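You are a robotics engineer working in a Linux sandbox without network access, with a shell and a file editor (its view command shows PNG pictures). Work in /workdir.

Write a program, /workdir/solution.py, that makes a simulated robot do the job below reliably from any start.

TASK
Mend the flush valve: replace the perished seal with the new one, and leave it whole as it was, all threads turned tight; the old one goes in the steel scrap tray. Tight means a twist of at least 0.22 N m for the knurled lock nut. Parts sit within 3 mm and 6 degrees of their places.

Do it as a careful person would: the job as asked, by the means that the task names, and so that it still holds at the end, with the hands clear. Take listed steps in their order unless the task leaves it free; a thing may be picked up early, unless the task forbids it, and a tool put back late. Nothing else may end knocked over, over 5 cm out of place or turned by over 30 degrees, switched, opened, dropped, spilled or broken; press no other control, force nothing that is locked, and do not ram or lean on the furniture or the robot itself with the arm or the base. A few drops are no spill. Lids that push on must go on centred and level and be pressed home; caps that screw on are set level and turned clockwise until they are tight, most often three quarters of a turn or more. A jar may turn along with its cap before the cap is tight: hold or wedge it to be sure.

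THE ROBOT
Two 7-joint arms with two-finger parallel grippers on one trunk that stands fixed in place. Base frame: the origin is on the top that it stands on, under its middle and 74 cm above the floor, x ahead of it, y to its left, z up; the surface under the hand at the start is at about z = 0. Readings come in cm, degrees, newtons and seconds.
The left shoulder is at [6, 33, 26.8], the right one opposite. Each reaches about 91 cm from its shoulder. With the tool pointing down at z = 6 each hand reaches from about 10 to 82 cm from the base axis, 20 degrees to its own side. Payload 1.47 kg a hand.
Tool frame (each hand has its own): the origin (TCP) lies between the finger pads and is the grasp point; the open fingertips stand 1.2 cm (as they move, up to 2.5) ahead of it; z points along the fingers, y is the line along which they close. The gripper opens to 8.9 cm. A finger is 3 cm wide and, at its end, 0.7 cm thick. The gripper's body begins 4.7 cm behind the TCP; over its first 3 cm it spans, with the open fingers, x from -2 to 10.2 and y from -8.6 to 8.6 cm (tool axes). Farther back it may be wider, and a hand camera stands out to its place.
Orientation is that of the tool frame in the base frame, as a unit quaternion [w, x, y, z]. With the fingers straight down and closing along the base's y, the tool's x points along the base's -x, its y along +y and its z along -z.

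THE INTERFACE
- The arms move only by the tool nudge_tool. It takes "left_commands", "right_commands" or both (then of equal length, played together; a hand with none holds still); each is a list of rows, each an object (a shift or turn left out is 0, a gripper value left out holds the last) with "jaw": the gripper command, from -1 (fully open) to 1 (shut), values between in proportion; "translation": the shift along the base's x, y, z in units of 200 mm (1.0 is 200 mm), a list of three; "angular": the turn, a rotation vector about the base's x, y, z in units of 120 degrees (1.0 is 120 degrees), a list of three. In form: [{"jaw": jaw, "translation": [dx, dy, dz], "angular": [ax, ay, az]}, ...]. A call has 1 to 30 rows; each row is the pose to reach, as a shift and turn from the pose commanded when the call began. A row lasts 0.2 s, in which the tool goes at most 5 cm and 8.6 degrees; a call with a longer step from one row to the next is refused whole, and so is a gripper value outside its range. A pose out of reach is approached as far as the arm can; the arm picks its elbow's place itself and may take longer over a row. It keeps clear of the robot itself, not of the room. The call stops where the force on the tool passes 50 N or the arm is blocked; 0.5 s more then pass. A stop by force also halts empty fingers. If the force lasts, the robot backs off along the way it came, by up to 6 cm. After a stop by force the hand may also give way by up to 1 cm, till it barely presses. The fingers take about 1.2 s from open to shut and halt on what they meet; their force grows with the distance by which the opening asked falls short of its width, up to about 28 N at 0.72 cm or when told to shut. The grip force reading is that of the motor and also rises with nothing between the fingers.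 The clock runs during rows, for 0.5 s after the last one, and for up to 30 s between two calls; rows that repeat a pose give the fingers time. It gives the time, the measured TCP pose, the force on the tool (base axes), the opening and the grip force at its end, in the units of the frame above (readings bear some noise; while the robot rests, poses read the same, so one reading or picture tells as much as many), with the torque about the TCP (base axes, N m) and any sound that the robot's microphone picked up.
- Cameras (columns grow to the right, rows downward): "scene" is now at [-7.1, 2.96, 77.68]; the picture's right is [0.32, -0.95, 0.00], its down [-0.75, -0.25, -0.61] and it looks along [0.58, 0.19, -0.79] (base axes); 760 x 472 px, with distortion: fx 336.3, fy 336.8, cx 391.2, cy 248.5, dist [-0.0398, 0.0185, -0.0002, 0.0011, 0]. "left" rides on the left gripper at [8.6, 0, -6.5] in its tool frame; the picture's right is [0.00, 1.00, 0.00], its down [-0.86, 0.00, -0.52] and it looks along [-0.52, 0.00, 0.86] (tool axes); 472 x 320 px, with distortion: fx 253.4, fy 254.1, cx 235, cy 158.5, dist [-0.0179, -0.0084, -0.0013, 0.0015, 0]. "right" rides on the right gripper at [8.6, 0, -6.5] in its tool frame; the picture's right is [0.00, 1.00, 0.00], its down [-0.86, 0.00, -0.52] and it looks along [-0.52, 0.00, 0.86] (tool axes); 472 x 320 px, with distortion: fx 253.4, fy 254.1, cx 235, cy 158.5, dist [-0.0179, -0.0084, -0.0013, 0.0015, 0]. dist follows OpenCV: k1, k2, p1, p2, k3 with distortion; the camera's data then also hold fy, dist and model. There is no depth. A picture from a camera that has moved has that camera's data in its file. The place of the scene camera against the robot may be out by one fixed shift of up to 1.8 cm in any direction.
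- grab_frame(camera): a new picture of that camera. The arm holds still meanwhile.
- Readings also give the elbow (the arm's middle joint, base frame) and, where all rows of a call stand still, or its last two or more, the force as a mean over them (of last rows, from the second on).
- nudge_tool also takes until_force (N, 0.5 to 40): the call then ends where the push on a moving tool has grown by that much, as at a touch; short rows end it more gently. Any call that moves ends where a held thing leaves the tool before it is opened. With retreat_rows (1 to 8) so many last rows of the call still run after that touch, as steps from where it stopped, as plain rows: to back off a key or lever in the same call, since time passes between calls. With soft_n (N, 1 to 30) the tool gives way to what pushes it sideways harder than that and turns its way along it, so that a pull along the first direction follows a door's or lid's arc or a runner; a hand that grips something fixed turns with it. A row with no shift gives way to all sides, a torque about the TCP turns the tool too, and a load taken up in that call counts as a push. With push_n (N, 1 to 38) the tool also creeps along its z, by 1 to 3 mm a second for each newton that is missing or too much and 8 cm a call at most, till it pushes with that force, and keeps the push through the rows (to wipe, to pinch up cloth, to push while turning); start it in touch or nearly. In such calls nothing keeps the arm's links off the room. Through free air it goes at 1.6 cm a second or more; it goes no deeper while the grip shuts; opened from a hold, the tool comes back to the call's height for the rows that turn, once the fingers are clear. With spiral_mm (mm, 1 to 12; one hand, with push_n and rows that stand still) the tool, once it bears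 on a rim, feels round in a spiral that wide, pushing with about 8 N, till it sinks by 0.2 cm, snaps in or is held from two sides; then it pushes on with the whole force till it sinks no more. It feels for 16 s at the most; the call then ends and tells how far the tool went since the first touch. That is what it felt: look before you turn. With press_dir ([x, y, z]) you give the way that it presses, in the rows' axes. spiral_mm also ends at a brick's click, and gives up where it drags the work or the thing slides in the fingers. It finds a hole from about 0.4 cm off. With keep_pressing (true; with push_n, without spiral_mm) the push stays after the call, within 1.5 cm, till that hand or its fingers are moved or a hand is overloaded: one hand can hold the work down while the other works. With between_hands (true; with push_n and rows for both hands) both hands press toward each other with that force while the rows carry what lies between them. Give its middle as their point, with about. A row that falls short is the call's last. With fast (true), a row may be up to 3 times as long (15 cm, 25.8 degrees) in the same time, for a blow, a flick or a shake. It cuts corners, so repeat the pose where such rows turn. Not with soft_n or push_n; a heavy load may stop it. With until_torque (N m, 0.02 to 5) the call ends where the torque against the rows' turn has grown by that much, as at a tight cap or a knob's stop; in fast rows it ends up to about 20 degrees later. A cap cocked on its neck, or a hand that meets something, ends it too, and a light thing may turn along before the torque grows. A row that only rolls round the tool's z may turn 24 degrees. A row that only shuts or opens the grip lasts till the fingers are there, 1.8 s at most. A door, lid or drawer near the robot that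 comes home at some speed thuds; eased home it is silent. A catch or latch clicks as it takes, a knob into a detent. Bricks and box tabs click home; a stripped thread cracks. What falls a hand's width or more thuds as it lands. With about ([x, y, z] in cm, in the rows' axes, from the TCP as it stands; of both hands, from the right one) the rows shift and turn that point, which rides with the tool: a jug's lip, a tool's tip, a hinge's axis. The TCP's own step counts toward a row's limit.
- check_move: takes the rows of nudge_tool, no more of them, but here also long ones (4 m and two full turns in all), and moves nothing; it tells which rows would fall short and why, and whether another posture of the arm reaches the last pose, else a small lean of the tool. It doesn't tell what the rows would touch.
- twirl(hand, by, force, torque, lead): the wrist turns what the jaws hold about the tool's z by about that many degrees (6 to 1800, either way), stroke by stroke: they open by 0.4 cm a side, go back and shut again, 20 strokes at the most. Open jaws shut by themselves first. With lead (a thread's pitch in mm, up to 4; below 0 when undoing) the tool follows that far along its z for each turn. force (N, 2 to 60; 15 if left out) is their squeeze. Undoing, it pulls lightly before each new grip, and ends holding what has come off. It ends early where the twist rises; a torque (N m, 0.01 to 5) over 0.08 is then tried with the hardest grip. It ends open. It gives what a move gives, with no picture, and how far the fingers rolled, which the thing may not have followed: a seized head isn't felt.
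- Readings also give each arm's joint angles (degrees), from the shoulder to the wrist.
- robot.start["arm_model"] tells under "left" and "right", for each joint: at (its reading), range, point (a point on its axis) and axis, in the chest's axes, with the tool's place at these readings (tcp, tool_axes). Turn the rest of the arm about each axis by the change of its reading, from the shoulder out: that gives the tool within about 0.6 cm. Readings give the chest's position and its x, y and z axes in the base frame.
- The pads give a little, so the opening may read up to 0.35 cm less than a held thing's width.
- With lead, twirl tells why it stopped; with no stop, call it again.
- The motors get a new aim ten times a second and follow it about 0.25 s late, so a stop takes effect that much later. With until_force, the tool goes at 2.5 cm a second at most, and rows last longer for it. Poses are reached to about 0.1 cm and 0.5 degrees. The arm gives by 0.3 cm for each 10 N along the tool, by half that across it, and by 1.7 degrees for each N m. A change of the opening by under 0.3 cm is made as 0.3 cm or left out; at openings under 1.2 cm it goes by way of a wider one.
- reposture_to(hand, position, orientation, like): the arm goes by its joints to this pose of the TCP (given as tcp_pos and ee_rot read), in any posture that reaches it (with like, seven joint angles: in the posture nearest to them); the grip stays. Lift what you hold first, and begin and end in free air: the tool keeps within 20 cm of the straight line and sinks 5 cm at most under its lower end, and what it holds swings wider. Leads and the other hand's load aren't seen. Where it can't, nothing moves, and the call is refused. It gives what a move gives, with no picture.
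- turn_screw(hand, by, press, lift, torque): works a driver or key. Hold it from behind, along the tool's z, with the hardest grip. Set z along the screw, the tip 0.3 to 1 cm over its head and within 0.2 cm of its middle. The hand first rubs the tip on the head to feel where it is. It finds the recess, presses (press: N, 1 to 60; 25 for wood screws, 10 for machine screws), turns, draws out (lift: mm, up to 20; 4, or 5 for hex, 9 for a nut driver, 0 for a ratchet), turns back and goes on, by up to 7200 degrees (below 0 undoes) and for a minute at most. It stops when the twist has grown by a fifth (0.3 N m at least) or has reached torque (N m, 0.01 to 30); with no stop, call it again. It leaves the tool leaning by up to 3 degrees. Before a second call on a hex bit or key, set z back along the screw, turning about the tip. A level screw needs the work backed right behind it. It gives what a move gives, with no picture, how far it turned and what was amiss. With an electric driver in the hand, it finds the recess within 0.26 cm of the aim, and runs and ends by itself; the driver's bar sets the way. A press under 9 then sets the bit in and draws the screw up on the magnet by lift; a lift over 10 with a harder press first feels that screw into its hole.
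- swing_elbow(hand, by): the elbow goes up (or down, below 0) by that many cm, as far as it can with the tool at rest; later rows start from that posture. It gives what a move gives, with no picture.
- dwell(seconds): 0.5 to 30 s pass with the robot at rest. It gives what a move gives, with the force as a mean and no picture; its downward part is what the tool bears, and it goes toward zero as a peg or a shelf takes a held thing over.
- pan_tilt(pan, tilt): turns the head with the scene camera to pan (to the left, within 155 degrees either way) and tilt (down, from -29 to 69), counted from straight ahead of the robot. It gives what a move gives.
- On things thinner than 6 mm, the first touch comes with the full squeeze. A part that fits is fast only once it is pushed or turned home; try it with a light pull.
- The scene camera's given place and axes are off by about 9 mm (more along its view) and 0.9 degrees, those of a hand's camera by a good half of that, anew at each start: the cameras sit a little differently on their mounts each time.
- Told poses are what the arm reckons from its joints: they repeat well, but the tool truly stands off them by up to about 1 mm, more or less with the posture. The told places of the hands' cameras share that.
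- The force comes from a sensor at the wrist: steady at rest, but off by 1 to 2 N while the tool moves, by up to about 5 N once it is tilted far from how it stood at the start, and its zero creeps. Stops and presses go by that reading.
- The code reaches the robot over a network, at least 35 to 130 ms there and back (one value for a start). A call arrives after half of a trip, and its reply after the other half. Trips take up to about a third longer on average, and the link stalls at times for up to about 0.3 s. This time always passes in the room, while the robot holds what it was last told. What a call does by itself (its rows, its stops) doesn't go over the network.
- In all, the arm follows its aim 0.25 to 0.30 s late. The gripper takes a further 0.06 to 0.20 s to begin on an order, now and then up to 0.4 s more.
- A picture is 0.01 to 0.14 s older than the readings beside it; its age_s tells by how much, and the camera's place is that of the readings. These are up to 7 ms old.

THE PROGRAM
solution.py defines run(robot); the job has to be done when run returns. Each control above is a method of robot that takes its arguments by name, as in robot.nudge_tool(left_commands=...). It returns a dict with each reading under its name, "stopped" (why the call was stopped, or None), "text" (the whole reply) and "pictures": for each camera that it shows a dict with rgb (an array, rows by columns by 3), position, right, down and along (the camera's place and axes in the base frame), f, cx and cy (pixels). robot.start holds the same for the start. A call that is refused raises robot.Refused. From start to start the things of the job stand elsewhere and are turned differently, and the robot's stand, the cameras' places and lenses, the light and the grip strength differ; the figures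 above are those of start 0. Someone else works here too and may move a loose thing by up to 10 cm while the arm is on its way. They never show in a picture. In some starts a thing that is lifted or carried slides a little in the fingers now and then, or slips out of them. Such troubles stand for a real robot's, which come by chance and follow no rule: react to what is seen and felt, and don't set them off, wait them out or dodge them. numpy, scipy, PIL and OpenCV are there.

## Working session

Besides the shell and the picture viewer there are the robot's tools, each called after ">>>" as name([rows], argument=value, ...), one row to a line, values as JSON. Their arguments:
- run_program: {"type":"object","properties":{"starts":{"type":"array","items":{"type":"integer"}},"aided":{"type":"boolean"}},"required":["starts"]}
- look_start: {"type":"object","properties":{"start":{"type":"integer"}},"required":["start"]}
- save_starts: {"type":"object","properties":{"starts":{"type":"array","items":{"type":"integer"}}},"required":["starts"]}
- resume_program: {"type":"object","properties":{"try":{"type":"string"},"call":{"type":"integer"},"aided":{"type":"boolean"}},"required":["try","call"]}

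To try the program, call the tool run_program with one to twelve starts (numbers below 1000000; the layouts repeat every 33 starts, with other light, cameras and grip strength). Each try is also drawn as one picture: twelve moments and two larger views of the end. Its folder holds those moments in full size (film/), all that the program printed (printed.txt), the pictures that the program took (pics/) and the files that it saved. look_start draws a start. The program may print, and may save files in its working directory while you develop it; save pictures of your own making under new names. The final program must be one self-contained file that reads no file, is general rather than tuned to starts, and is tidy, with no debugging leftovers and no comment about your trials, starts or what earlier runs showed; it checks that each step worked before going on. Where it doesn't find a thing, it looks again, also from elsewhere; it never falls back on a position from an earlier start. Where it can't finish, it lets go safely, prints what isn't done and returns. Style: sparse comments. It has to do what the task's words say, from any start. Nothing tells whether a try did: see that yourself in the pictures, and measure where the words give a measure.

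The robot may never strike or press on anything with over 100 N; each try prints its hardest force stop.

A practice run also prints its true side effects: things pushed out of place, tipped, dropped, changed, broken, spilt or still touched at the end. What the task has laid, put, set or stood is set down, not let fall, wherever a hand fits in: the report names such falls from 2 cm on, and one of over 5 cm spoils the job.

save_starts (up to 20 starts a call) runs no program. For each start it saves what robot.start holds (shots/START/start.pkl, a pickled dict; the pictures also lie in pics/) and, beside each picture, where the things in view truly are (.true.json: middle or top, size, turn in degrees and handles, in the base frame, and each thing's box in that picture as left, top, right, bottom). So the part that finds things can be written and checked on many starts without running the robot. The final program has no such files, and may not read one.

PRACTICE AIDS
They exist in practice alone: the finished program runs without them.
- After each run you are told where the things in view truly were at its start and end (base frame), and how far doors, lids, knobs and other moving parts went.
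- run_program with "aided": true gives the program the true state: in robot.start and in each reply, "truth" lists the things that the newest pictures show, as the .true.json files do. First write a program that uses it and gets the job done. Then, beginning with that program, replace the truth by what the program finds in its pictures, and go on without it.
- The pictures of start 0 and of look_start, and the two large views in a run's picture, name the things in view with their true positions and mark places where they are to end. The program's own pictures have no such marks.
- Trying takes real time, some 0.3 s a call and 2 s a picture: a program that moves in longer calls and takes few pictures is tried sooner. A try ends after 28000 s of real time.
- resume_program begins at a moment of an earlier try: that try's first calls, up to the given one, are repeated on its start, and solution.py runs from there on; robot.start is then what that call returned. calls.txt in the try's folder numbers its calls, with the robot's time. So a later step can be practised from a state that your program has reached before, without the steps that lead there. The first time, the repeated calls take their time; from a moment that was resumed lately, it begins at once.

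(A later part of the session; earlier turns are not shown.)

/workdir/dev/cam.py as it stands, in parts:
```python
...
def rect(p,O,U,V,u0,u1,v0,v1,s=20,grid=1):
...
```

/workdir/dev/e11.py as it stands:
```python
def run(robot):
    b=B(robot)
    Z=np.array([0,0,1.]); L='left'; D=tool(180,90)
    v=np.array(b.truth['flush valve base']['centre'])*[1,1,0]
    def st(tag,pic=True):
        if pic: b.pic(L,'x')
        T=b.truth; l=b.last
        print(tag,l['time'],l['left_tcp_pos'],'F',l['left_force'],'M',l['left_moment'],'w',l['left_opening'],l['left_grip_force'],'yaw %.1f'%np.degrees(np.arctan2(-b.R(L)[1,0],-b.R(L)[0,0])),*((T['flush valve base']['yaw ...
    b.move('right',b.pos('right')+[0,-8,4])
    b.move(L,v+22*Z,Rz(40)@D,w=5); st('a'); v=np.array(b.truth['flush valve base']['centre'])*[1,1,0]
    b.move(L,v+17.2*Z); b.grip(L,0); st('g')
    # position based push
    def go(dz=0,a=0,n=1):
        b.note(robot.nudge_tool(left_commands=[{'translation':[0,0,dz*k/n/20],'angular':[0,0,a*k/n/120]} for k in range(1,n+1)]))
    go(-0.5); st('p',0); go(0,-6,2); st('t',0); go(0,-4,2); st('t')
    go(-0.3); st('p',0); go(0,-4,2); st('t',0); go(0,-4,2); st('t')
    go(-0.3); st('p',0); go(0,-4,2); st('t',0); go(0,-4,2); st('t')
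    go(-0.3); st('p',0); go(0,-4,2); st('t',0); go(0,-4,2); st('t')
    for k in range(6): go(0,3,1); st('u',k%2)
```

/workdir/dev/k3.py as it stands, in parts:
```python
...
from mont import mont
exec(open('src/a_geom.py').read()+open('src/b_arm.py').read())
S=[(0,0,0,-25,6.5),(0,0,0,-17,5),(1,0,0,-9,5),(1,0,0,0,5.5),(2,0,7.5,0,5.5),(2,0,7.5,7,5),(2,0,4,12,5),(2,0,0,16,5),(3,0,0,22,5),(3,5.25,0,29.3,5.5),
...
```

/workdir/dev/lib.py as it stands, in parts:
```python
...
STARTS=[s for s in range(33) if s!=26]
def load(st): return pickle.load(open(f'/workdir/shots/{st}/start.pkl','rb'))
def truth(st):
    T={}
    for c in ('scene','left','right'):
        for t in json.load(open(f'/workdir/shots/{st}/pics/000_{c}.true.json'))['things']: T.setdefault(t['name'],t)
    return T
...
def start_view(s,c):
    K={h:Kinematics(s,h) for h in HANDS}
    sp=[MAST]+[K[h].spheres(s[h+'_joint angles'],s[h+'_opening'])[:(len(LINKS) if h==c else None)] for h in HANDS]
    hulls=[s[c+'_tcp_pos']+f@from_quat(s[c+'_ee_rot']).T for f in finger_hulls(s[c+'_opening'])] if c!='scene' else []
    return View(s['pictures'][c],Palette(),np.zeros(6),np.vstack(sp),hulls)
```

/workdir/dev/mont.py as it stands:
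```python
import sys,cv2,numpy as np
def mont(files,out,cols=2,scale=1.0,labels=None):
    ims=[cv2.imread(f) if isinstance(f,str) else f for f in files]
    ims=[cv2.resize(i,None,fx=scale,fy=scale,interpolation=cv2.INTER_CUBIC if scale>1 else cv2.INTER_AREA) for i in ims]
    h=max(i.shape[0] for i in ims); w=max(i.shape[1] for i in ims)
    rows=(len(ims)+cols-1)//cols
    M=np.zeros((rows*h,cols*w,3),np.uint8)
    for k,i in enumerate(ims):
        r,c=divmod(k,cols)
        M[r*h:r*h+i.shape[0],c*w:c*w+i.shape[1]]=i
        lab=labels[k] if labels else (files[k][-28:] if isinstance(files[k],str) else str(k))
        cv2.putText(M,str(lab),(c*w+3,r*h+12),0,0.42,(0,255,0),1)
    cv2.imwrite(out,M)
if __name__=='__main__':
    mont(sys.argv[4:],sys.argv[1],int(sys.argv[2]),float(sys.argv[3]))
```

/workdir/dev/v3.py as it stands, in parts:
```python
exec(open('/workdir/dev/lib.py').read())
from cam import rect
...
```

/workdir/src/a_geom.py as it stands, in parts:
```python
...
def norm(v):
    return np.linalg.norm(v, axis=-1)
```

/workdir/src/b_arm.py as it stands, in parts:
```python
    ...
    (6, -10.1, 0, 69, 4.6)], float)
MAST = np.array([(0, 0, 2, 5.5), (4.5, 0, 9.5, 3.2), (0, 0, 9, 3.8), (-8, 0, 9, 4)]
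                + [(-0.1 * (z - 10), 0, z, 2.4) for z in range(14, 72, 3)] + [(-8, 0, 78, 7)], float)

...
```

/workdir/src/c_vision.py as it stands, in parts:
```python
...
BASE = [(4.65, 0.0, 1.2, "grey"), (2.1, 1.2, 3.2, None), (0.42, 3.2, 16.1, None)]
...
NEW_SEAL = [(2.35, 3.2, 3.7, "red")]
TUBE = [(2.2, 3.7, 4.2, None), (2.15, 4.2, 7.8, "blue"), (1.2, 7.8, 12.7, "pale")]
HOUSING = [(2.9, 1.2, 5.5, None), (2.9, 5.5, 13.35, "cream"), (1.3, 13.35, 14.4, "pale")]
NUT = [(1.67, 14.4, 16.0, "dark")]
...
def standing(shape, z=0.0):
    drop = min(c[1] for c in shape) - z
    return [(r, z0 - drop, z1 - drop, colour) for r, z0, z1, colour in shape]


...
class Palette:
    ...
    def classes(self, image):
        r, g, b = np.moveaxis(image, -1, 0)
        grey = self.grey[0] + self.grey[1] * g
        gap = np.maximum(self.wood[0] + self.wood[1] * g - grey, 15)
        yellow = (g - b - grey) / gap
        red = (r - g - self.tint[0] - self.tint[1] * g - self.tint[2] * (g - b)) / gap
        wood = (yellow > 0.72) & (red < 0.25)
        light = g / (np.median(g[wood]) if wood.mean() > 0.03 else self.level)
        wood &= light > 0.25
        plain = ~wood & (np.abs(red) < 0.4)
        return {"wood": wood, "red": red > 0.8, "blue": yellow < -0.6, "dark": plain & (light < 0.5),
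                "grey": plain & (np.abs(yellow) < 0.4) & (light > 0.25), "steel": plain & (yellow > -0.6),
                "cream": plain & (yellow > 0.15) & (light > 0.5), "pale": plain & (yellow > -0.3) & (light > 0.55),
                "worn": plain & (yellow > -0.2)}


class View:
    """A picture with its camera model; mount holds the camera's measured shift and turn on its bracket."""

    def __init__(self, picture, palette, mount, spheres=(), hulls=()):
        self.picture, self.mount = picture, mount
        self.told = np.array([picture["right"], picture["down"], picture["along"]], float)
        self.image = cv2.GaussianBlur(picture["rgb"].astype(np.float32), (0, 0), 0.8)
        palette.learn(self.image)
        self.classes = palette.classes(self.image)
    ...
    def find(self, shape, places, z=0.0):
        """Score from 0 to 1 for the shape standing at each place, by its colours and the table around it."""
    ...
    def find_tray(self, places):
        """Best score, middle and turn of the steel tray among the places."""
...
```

View /tmp/m.png

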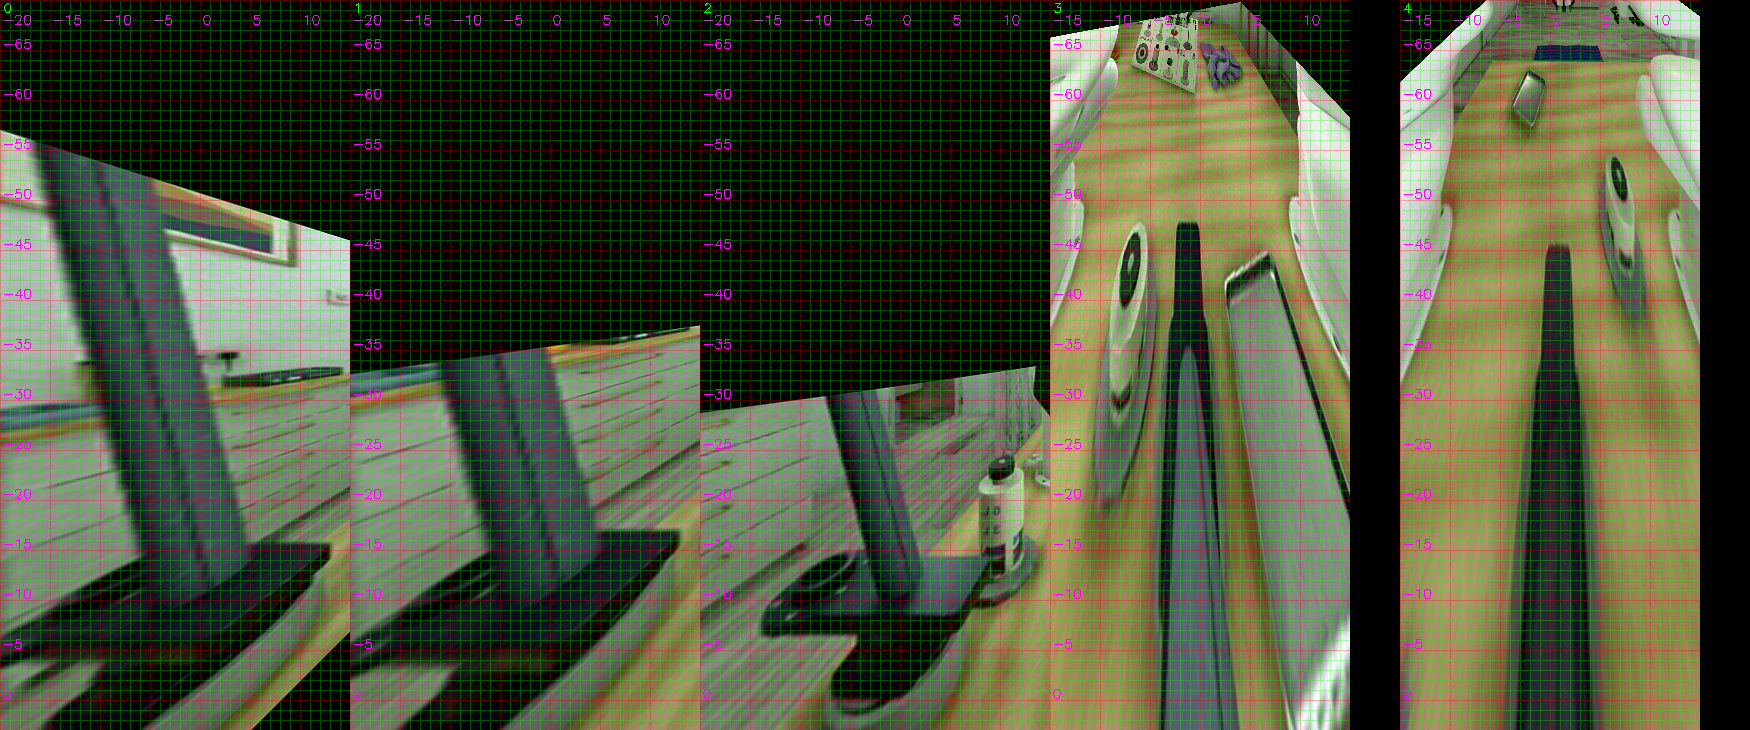

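```bash
cd /workdir; python3 - <<'E'
s=open('src/b_arm.py').read()
s=s.replace('''MAST = np.array([(0, 0, 2, 5.5), (4.5, 0, 9.5, 3.2), (0, 0, 9, 3.8), (-8, 0, 9, 4)]
                + [(-0.1 * (z - 10), 0, z, 2.4) for z in range(14, 72, 3)] + [(-8, 0, 78, 7)], float)''','''MAST = np.array([(0, 0, 2, 5.5), (4.5, 0, 9, 3.2), (-1, 0, 9, 3.6), (-8, 0, 9, 4)]
                + [(1.8 - 0.245 * z, 0, z, 2.2) for z in range(13, 72, 3)], float)''')
open('src/b_arm.py','w').write(s)
s=open('src/c_vision.py').read()
a=s.index("        wood = (yellow > 0.72)"); b=s.index("class View")
s=s[:a]+'''        wood = (yellow > 0.62) & (red < 0.25)
        light = g / (np.median(g[wood]) if wood.mean() > 0.03 else self.level)
        plain = (np.abs(red) < 0.45) & (yellow > -0.75) & (yellow < 0.72)
        return {"wood": wood & (light > 0.25), "red": (red > 0.8) & (yellow > -0.3), "blue": yellow < -0.6,
                "dark": plain & (light < 0.55), "grey": plain & (yellow < 0.5), "pale": plain & (light > 0.5),
                "plain": plain}


'''+s[b:]
s=s.replace('"worn"','"plain"').replace('"steel"','"plain"').replace('(2.9, 5.5, 13.35, "cream"), (1.3, 13.35, 14.4, "pale")','(2.9, 5.5, 13.35, "pale"), (1.3, 13.35, 14.4, "pale")')
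open('src/c_vision.py','w').write(s)
E
cat > dev/v4.py <<'E'
exec(open('/workdir/dev/lib.py').read())
G=np.stack(np.meshgrid(np.arange(-50,110,.5),np.arange(-90,90,.5)),-1).reshape(-1,2); G1=G[(G%1==0).all(1)]
for st in STARTS:
    s=load(st); T=truth(st); line='%2d '%st
    for c in ('scene','left','right'):
        v=start_view(s,c); t=time.process_time()
        for nm,shape,z in (('flush valve base',BASE+HOUSING+NUT,0),('new seal',standing(NEW_SEAL,2.0),0),('scrap',None,0)):
            tt=T.get(nm); P=np.array(tt.get('centre',tt.get('top'))[:2]) if tt else np.array([999,999.])
            if shape:
                sc=v.find(shape,G); near=norm(G-P)<4.5
                good=sc[near].max() if near.any() else 0; bad=sc[~near].max(); e=norm(G[near][sc[near].argmax()]-P) if good>.3 else 0
            else:
                near=norm(G1-P)<7
                good,xy,yaw=v.find_tray(G1[near]) if near.any() else (0,0,0); bad=v.find_tray(G1[~near])[0]; e=norm(xy-P) if good>.3 else 0
            line+='%2d/%2d(%.1f) '%(min(99,good*100),min(99,bad*100),e)
        line+='%.1fs| '%(time.process_time()-t)
    print(line,T.get('scrap',{}).get('size'))
E
python3 dev/v4.py
```

```text
 0 94/75(2.1) 90/58(1.6) 99/62(2.9) 1.6s| 99/57(0.7) 87/ 0(0.5) 99/65(0.9) 1.0s| 93/63(1.2)  0/ 0(0.0)  0/59(0.0) 0.8s|  [12.4, 10.4]
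 1 92/59(1.4) 89/ 0(0.8)  0/71(0.0) 1.1s|  0/56(0.0)  0/ 0(0.0)  0/55(0.0) 0.9s|  0/56(0.0)  0/ 0(0.0)  0/50(0.0) 0.8s|  None
 2 98/65(2.9) 99/56(2.1) 99/62(3.2) 1.6s| 94/38(0.9)  0/ 0(0.0)  0/65(0.0) 0.8s| 96/60(0.9)  0/ 0(0.0) 99/64(1.6) 0.9s|  [12.4, 10.4]
 3 97/65(1.2)  0/56(0.0) 99/66(0.7) 1.2s|  0/ 0(0.0)  0/ 0(0.0)  0/34(0.0) 0.9s|  0/ 8(0.0)  0/ 0(0.0)  0/32(0.0) 0.9s|  [12.4, 10.4]
 4 97/69(1.7)  0/56(0.0) 97/63(2.8) 2.0s|  0/54(0.0)  0/ 0(0.0)  0/55(0.0) 0.9s|  0/56(0.0)  0/58(0.0)  0/58(0.0) 0.8s|  [12.4, 10.4]
 5 98/60(2.1) 96/56(1.1) 98/62(3.9) 1.0s| 99/54(0.5)  0/ 0(0.0) 99/62(0.7) 0.9s| 95/54(0.1)  0/ 0(0.0)  0/63(0.0) 0.9s|  [12.4, 10.4]
 6 99/69(1.2) 93/60(1.2) 98/63(1.6) 1.1s|  0/41(0.0)  0/ 0(0.0)  0/66(0.0) 0.9s| 96/67(1.0)  0/ 0(0.0) 91/62(1.8) 0.9s|  [12.4, 10.4]
 7 97/61(1.3)  0/ 0(0.0) 99/70(1.7) 1.6s|  0/62(0.0)  0/ 0(0.0)  0/55(0.0) 0.9s|  0/ 0(0.0)  0/57(0.0)  0/50(0.0) 0.8s|  [12.4, 10.4]
 8 99/62(2.2) 93/58(3.0) 99/64(2.5) 1.4s|  0/36(0.0)  0/ 0(0.0) 99/63(1.6) 0.9s| 99/69(0.7)  0/ 0(0.0)  0/66(0.0) 0.9s|  [12.4, 10.4]
 9 99/72(3.0) 99/61(3.1) 99/66(3.5) 1.6s|  0/57(0.0)  0/ 0(0.0) 99/78(0.5) 0.9s| 94/59(0.1)  0/ 0(0.0)  0/75(0.0) 0.9s|  [12.4, 10.4]
10 98/88(3.7) 92/56(2.8) 86/63(4.4) 1.2s|  0/36(0.0)  0/ 0(0.0) 99/51(1.6) 0.9s| 97/69(1.1)  0/ 0(0.0)  0/63(0.0) 0.8s|  [12.4, 10.4]
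11 97/58(0.3) 99/41(0.6) 99/66(2.1) 1.2s| 99/60(0.8)  0/ 0(0.0) 99/63(0.9) 0.9s|  0/51(0.0)  0/ 0(0.0) 51/69(4.5) 0.9s|  [12.4, 10.4]
12 99/67(0.2) 96/58(0.4) 99/65(0.5) 1.5s| 99/54(0.3)  0/ 0(0.0)  0/65(0.0) 0.9s|  0/65(0.0)  0/ 0(0.0) 98/70(2.0) 0.8s|  [12.4, 10.4]
13  0/60(0.0)  0/ 0(0.0) 99/58(1.6) 1.8s|  0/58(0.0)  0/ 0(0.0)  0/53(0.0) 0.9s|  0/64(0.0) 99/ 0(1.9)  0/71(0.0) 1.0s|  [12.4, 10.4]
14 98/68(2.0) 99/58(2.1) 99/62(2.2) 1.4s| 99/57(0.2)  0/ 0(0.0) 99/65(1.9) 1.0s|  0/59(0.0)  0/ 0(0.0) 90/60(0.9) 0.9s|  [12.4, 10.4]
15 98/62(0.8)  0/ 0(0.0) 99/73(0.6) 1.5s|  0/16(0.0)  0/ 0(0.0)  0/47(0.0) 0.8s|  0/50(0.0)  0/45(0.0)  0/54(0.0) 1.0s|  [12.4, 10.4]
16 99/75(2.5) 93/55(2.3) 99/64(4.2) 2.2s|  0/44(0.0)  0/ 0(0.0) 99/69(1.3) 0.9s|  0/58(0.0)  0/ 0(0.0)  0/40(0.0) 0.8s|  [12.4, 10.4]
17 97/61(1.7)  0/49(0.0) 99/65(2.1) 1.5s|  0/63(0.0)  0/ 0(0.0)  0/43(0.0) 0.8s|  0/46(0.0)  0/54(0.0)  0/55(0.0) 0.8s|  [12.4, 10.4]
18 98/63(2.3) 99/71(2.8) 99/77(2.5) 1.7s|  0/52(0.0)  0/ 0(0.0)  0/46(0.0) 0.8s|  0/56(0.0)  0/50(0.0)  0/54(0.0) 1.1s|  [12.4, 10.4]
19 93/67(1.2)  0/ 0(0.0) 99/78(1.2) 1.9s|  0/57(0.0)  0/ 0(0.0)  0/53(0.0) 0.9s|  0/61(0.0)  0/66(0.0)  0/55(0.0) 0.9s|  [12.4, 10.4]
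20 93/66(0.7)  0/76(0.0) 99/65(1.8) 2.1s|  0/55(0.0)  0/ 0(0.0)  0/42(0.0) 0.8s|  0/59(0.0)  0/57(0.0)  0/55(0.0) 1.1s|  [12.4, 10.4]
21  0/61(0.0)  0/40(0.0) 99/71(1.1) 1.4s|  0/26(0.0)  0/ 0(0.0)  0/57(0.0) 0.8s|  0/62(0.0) 99/ 0(0.3)  0/49(0.0) 0.8s|  [12.4, 10.4]
22 98/57(1.1) 99/ 0(0.8) 99/68(1.4) 1.0s| 98/57(0.7)  0/ 0(0.0) 99/63(0.9) 0.7s| 97/65(0.9)  0/ 0(0.0) 97/65(0.4) 0.8s|  [12.4, 10.4]
23 98/64(2.1) 96/58(3.1) 60/66(2.9) 1.2s| 83/53(0.5)  0/ 0(0.0)  0/65(0.0) 0.8s| 89/53(0.7)  0/ 0(0.0) 99/47(0.9) 0.8s|  [12.4, 10.4]
24 98/68(2.2) 99/50(2.2) 74/64(1.8) 1.4s| 99/48(1.1)  0/ 0(0.0)  0/64(0.0) 0.8s| 99/62(0.4)  0/ 0(0.0) 99/61(0.8) 0.8s|  [12.4, 10.4]
25 87/57(1.3) 96/ 0(1.3) 99/69(0.6) 1.2s|  0/33(0.0)  0/ 0(0.0)  0/52(0.0) 0.6s|  0/45(0.0)  0/ 0(0.0)  0/55(0.0) 0.7s|  [12.4, 10.4]
27 96/69(1.9) 99/63(2.0)  0/66(0.0) 0.9s|  0/21(0.0)  0/ 0(0.0)  0/58(0.0) 0.7s|  0/ 0(0.0)  0/ 0(0.0)  0/ 0(0.0) 0.6s|  None
28 97/66(0.1) 96/58(0.6) 99/62(0.8) 1.4s|  0/52(0.0) 93/ 0(0.2) 98/69(1.1) 0.7s| 94/61(0.8)  0/ 0(0.0)  0/63(0.0) 0.7s|  [12.4, 10.4]
29 99/71(1.4) 99/53(1.3) 97/62(1.8) 1.9s| 99/59(0.1) 84/ 0(0.3)  0/67(0.0) 0.9s|  0/67(0.0)  0/ 0(0.0) 99/70(0.9) 0.8s|  [12.4, 10.4]
30 98/76(1.2) 99/ 0(1.1) 99/62(1.5) 0.8s|  0/35(0.0)  0/ 0(0.0) 99/65(1.0) 0.6s|  0/70(0.0)  0/ 0(0.0)  0/55(0.0) 0.7s|  [12.4, 10.4]
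31 97/67(1.7) 93/41(1.7) 99/62(2.1) 1.7s| 98/53(0.6)  0/ 0(0.0) 99/64(0.8) 0.8s| 86/54(2.8)  0/ 0(0.0)  0/60(0.0) 0.7s|  [12.4, 10.4]
32 97/65(2.5) 99/59(2.4) 99/71(4.1) 1.3s|  0/60(0.0)  0/ 0(0.0) 99/64(0.1) 0.7s| 96/54(0.4)  0/ 0(0.0)  0/72(0.0) 0.7s|  [12.4, 10.4]
```

```bash
cd /workdir; cat > dev/v3.py <<'E'
exec(open('/workdir/dev/lib.py').read())
from cam import rect
ims=[]
for z in (0,-74):
  for n in ['s60','s0','s-60']:
    p=pickle.load(open(f'runs/020_start17/{n}.pkl','rb'))
    ims.append(rect(p,[0,0,z],[1,0,0],[0,-1,0],-50,110,-120,140,2.8,10))
mont(ims,'/tmp/m.png',3,1)
E
python3 dev/v3.py
```

```text
(no output)
```

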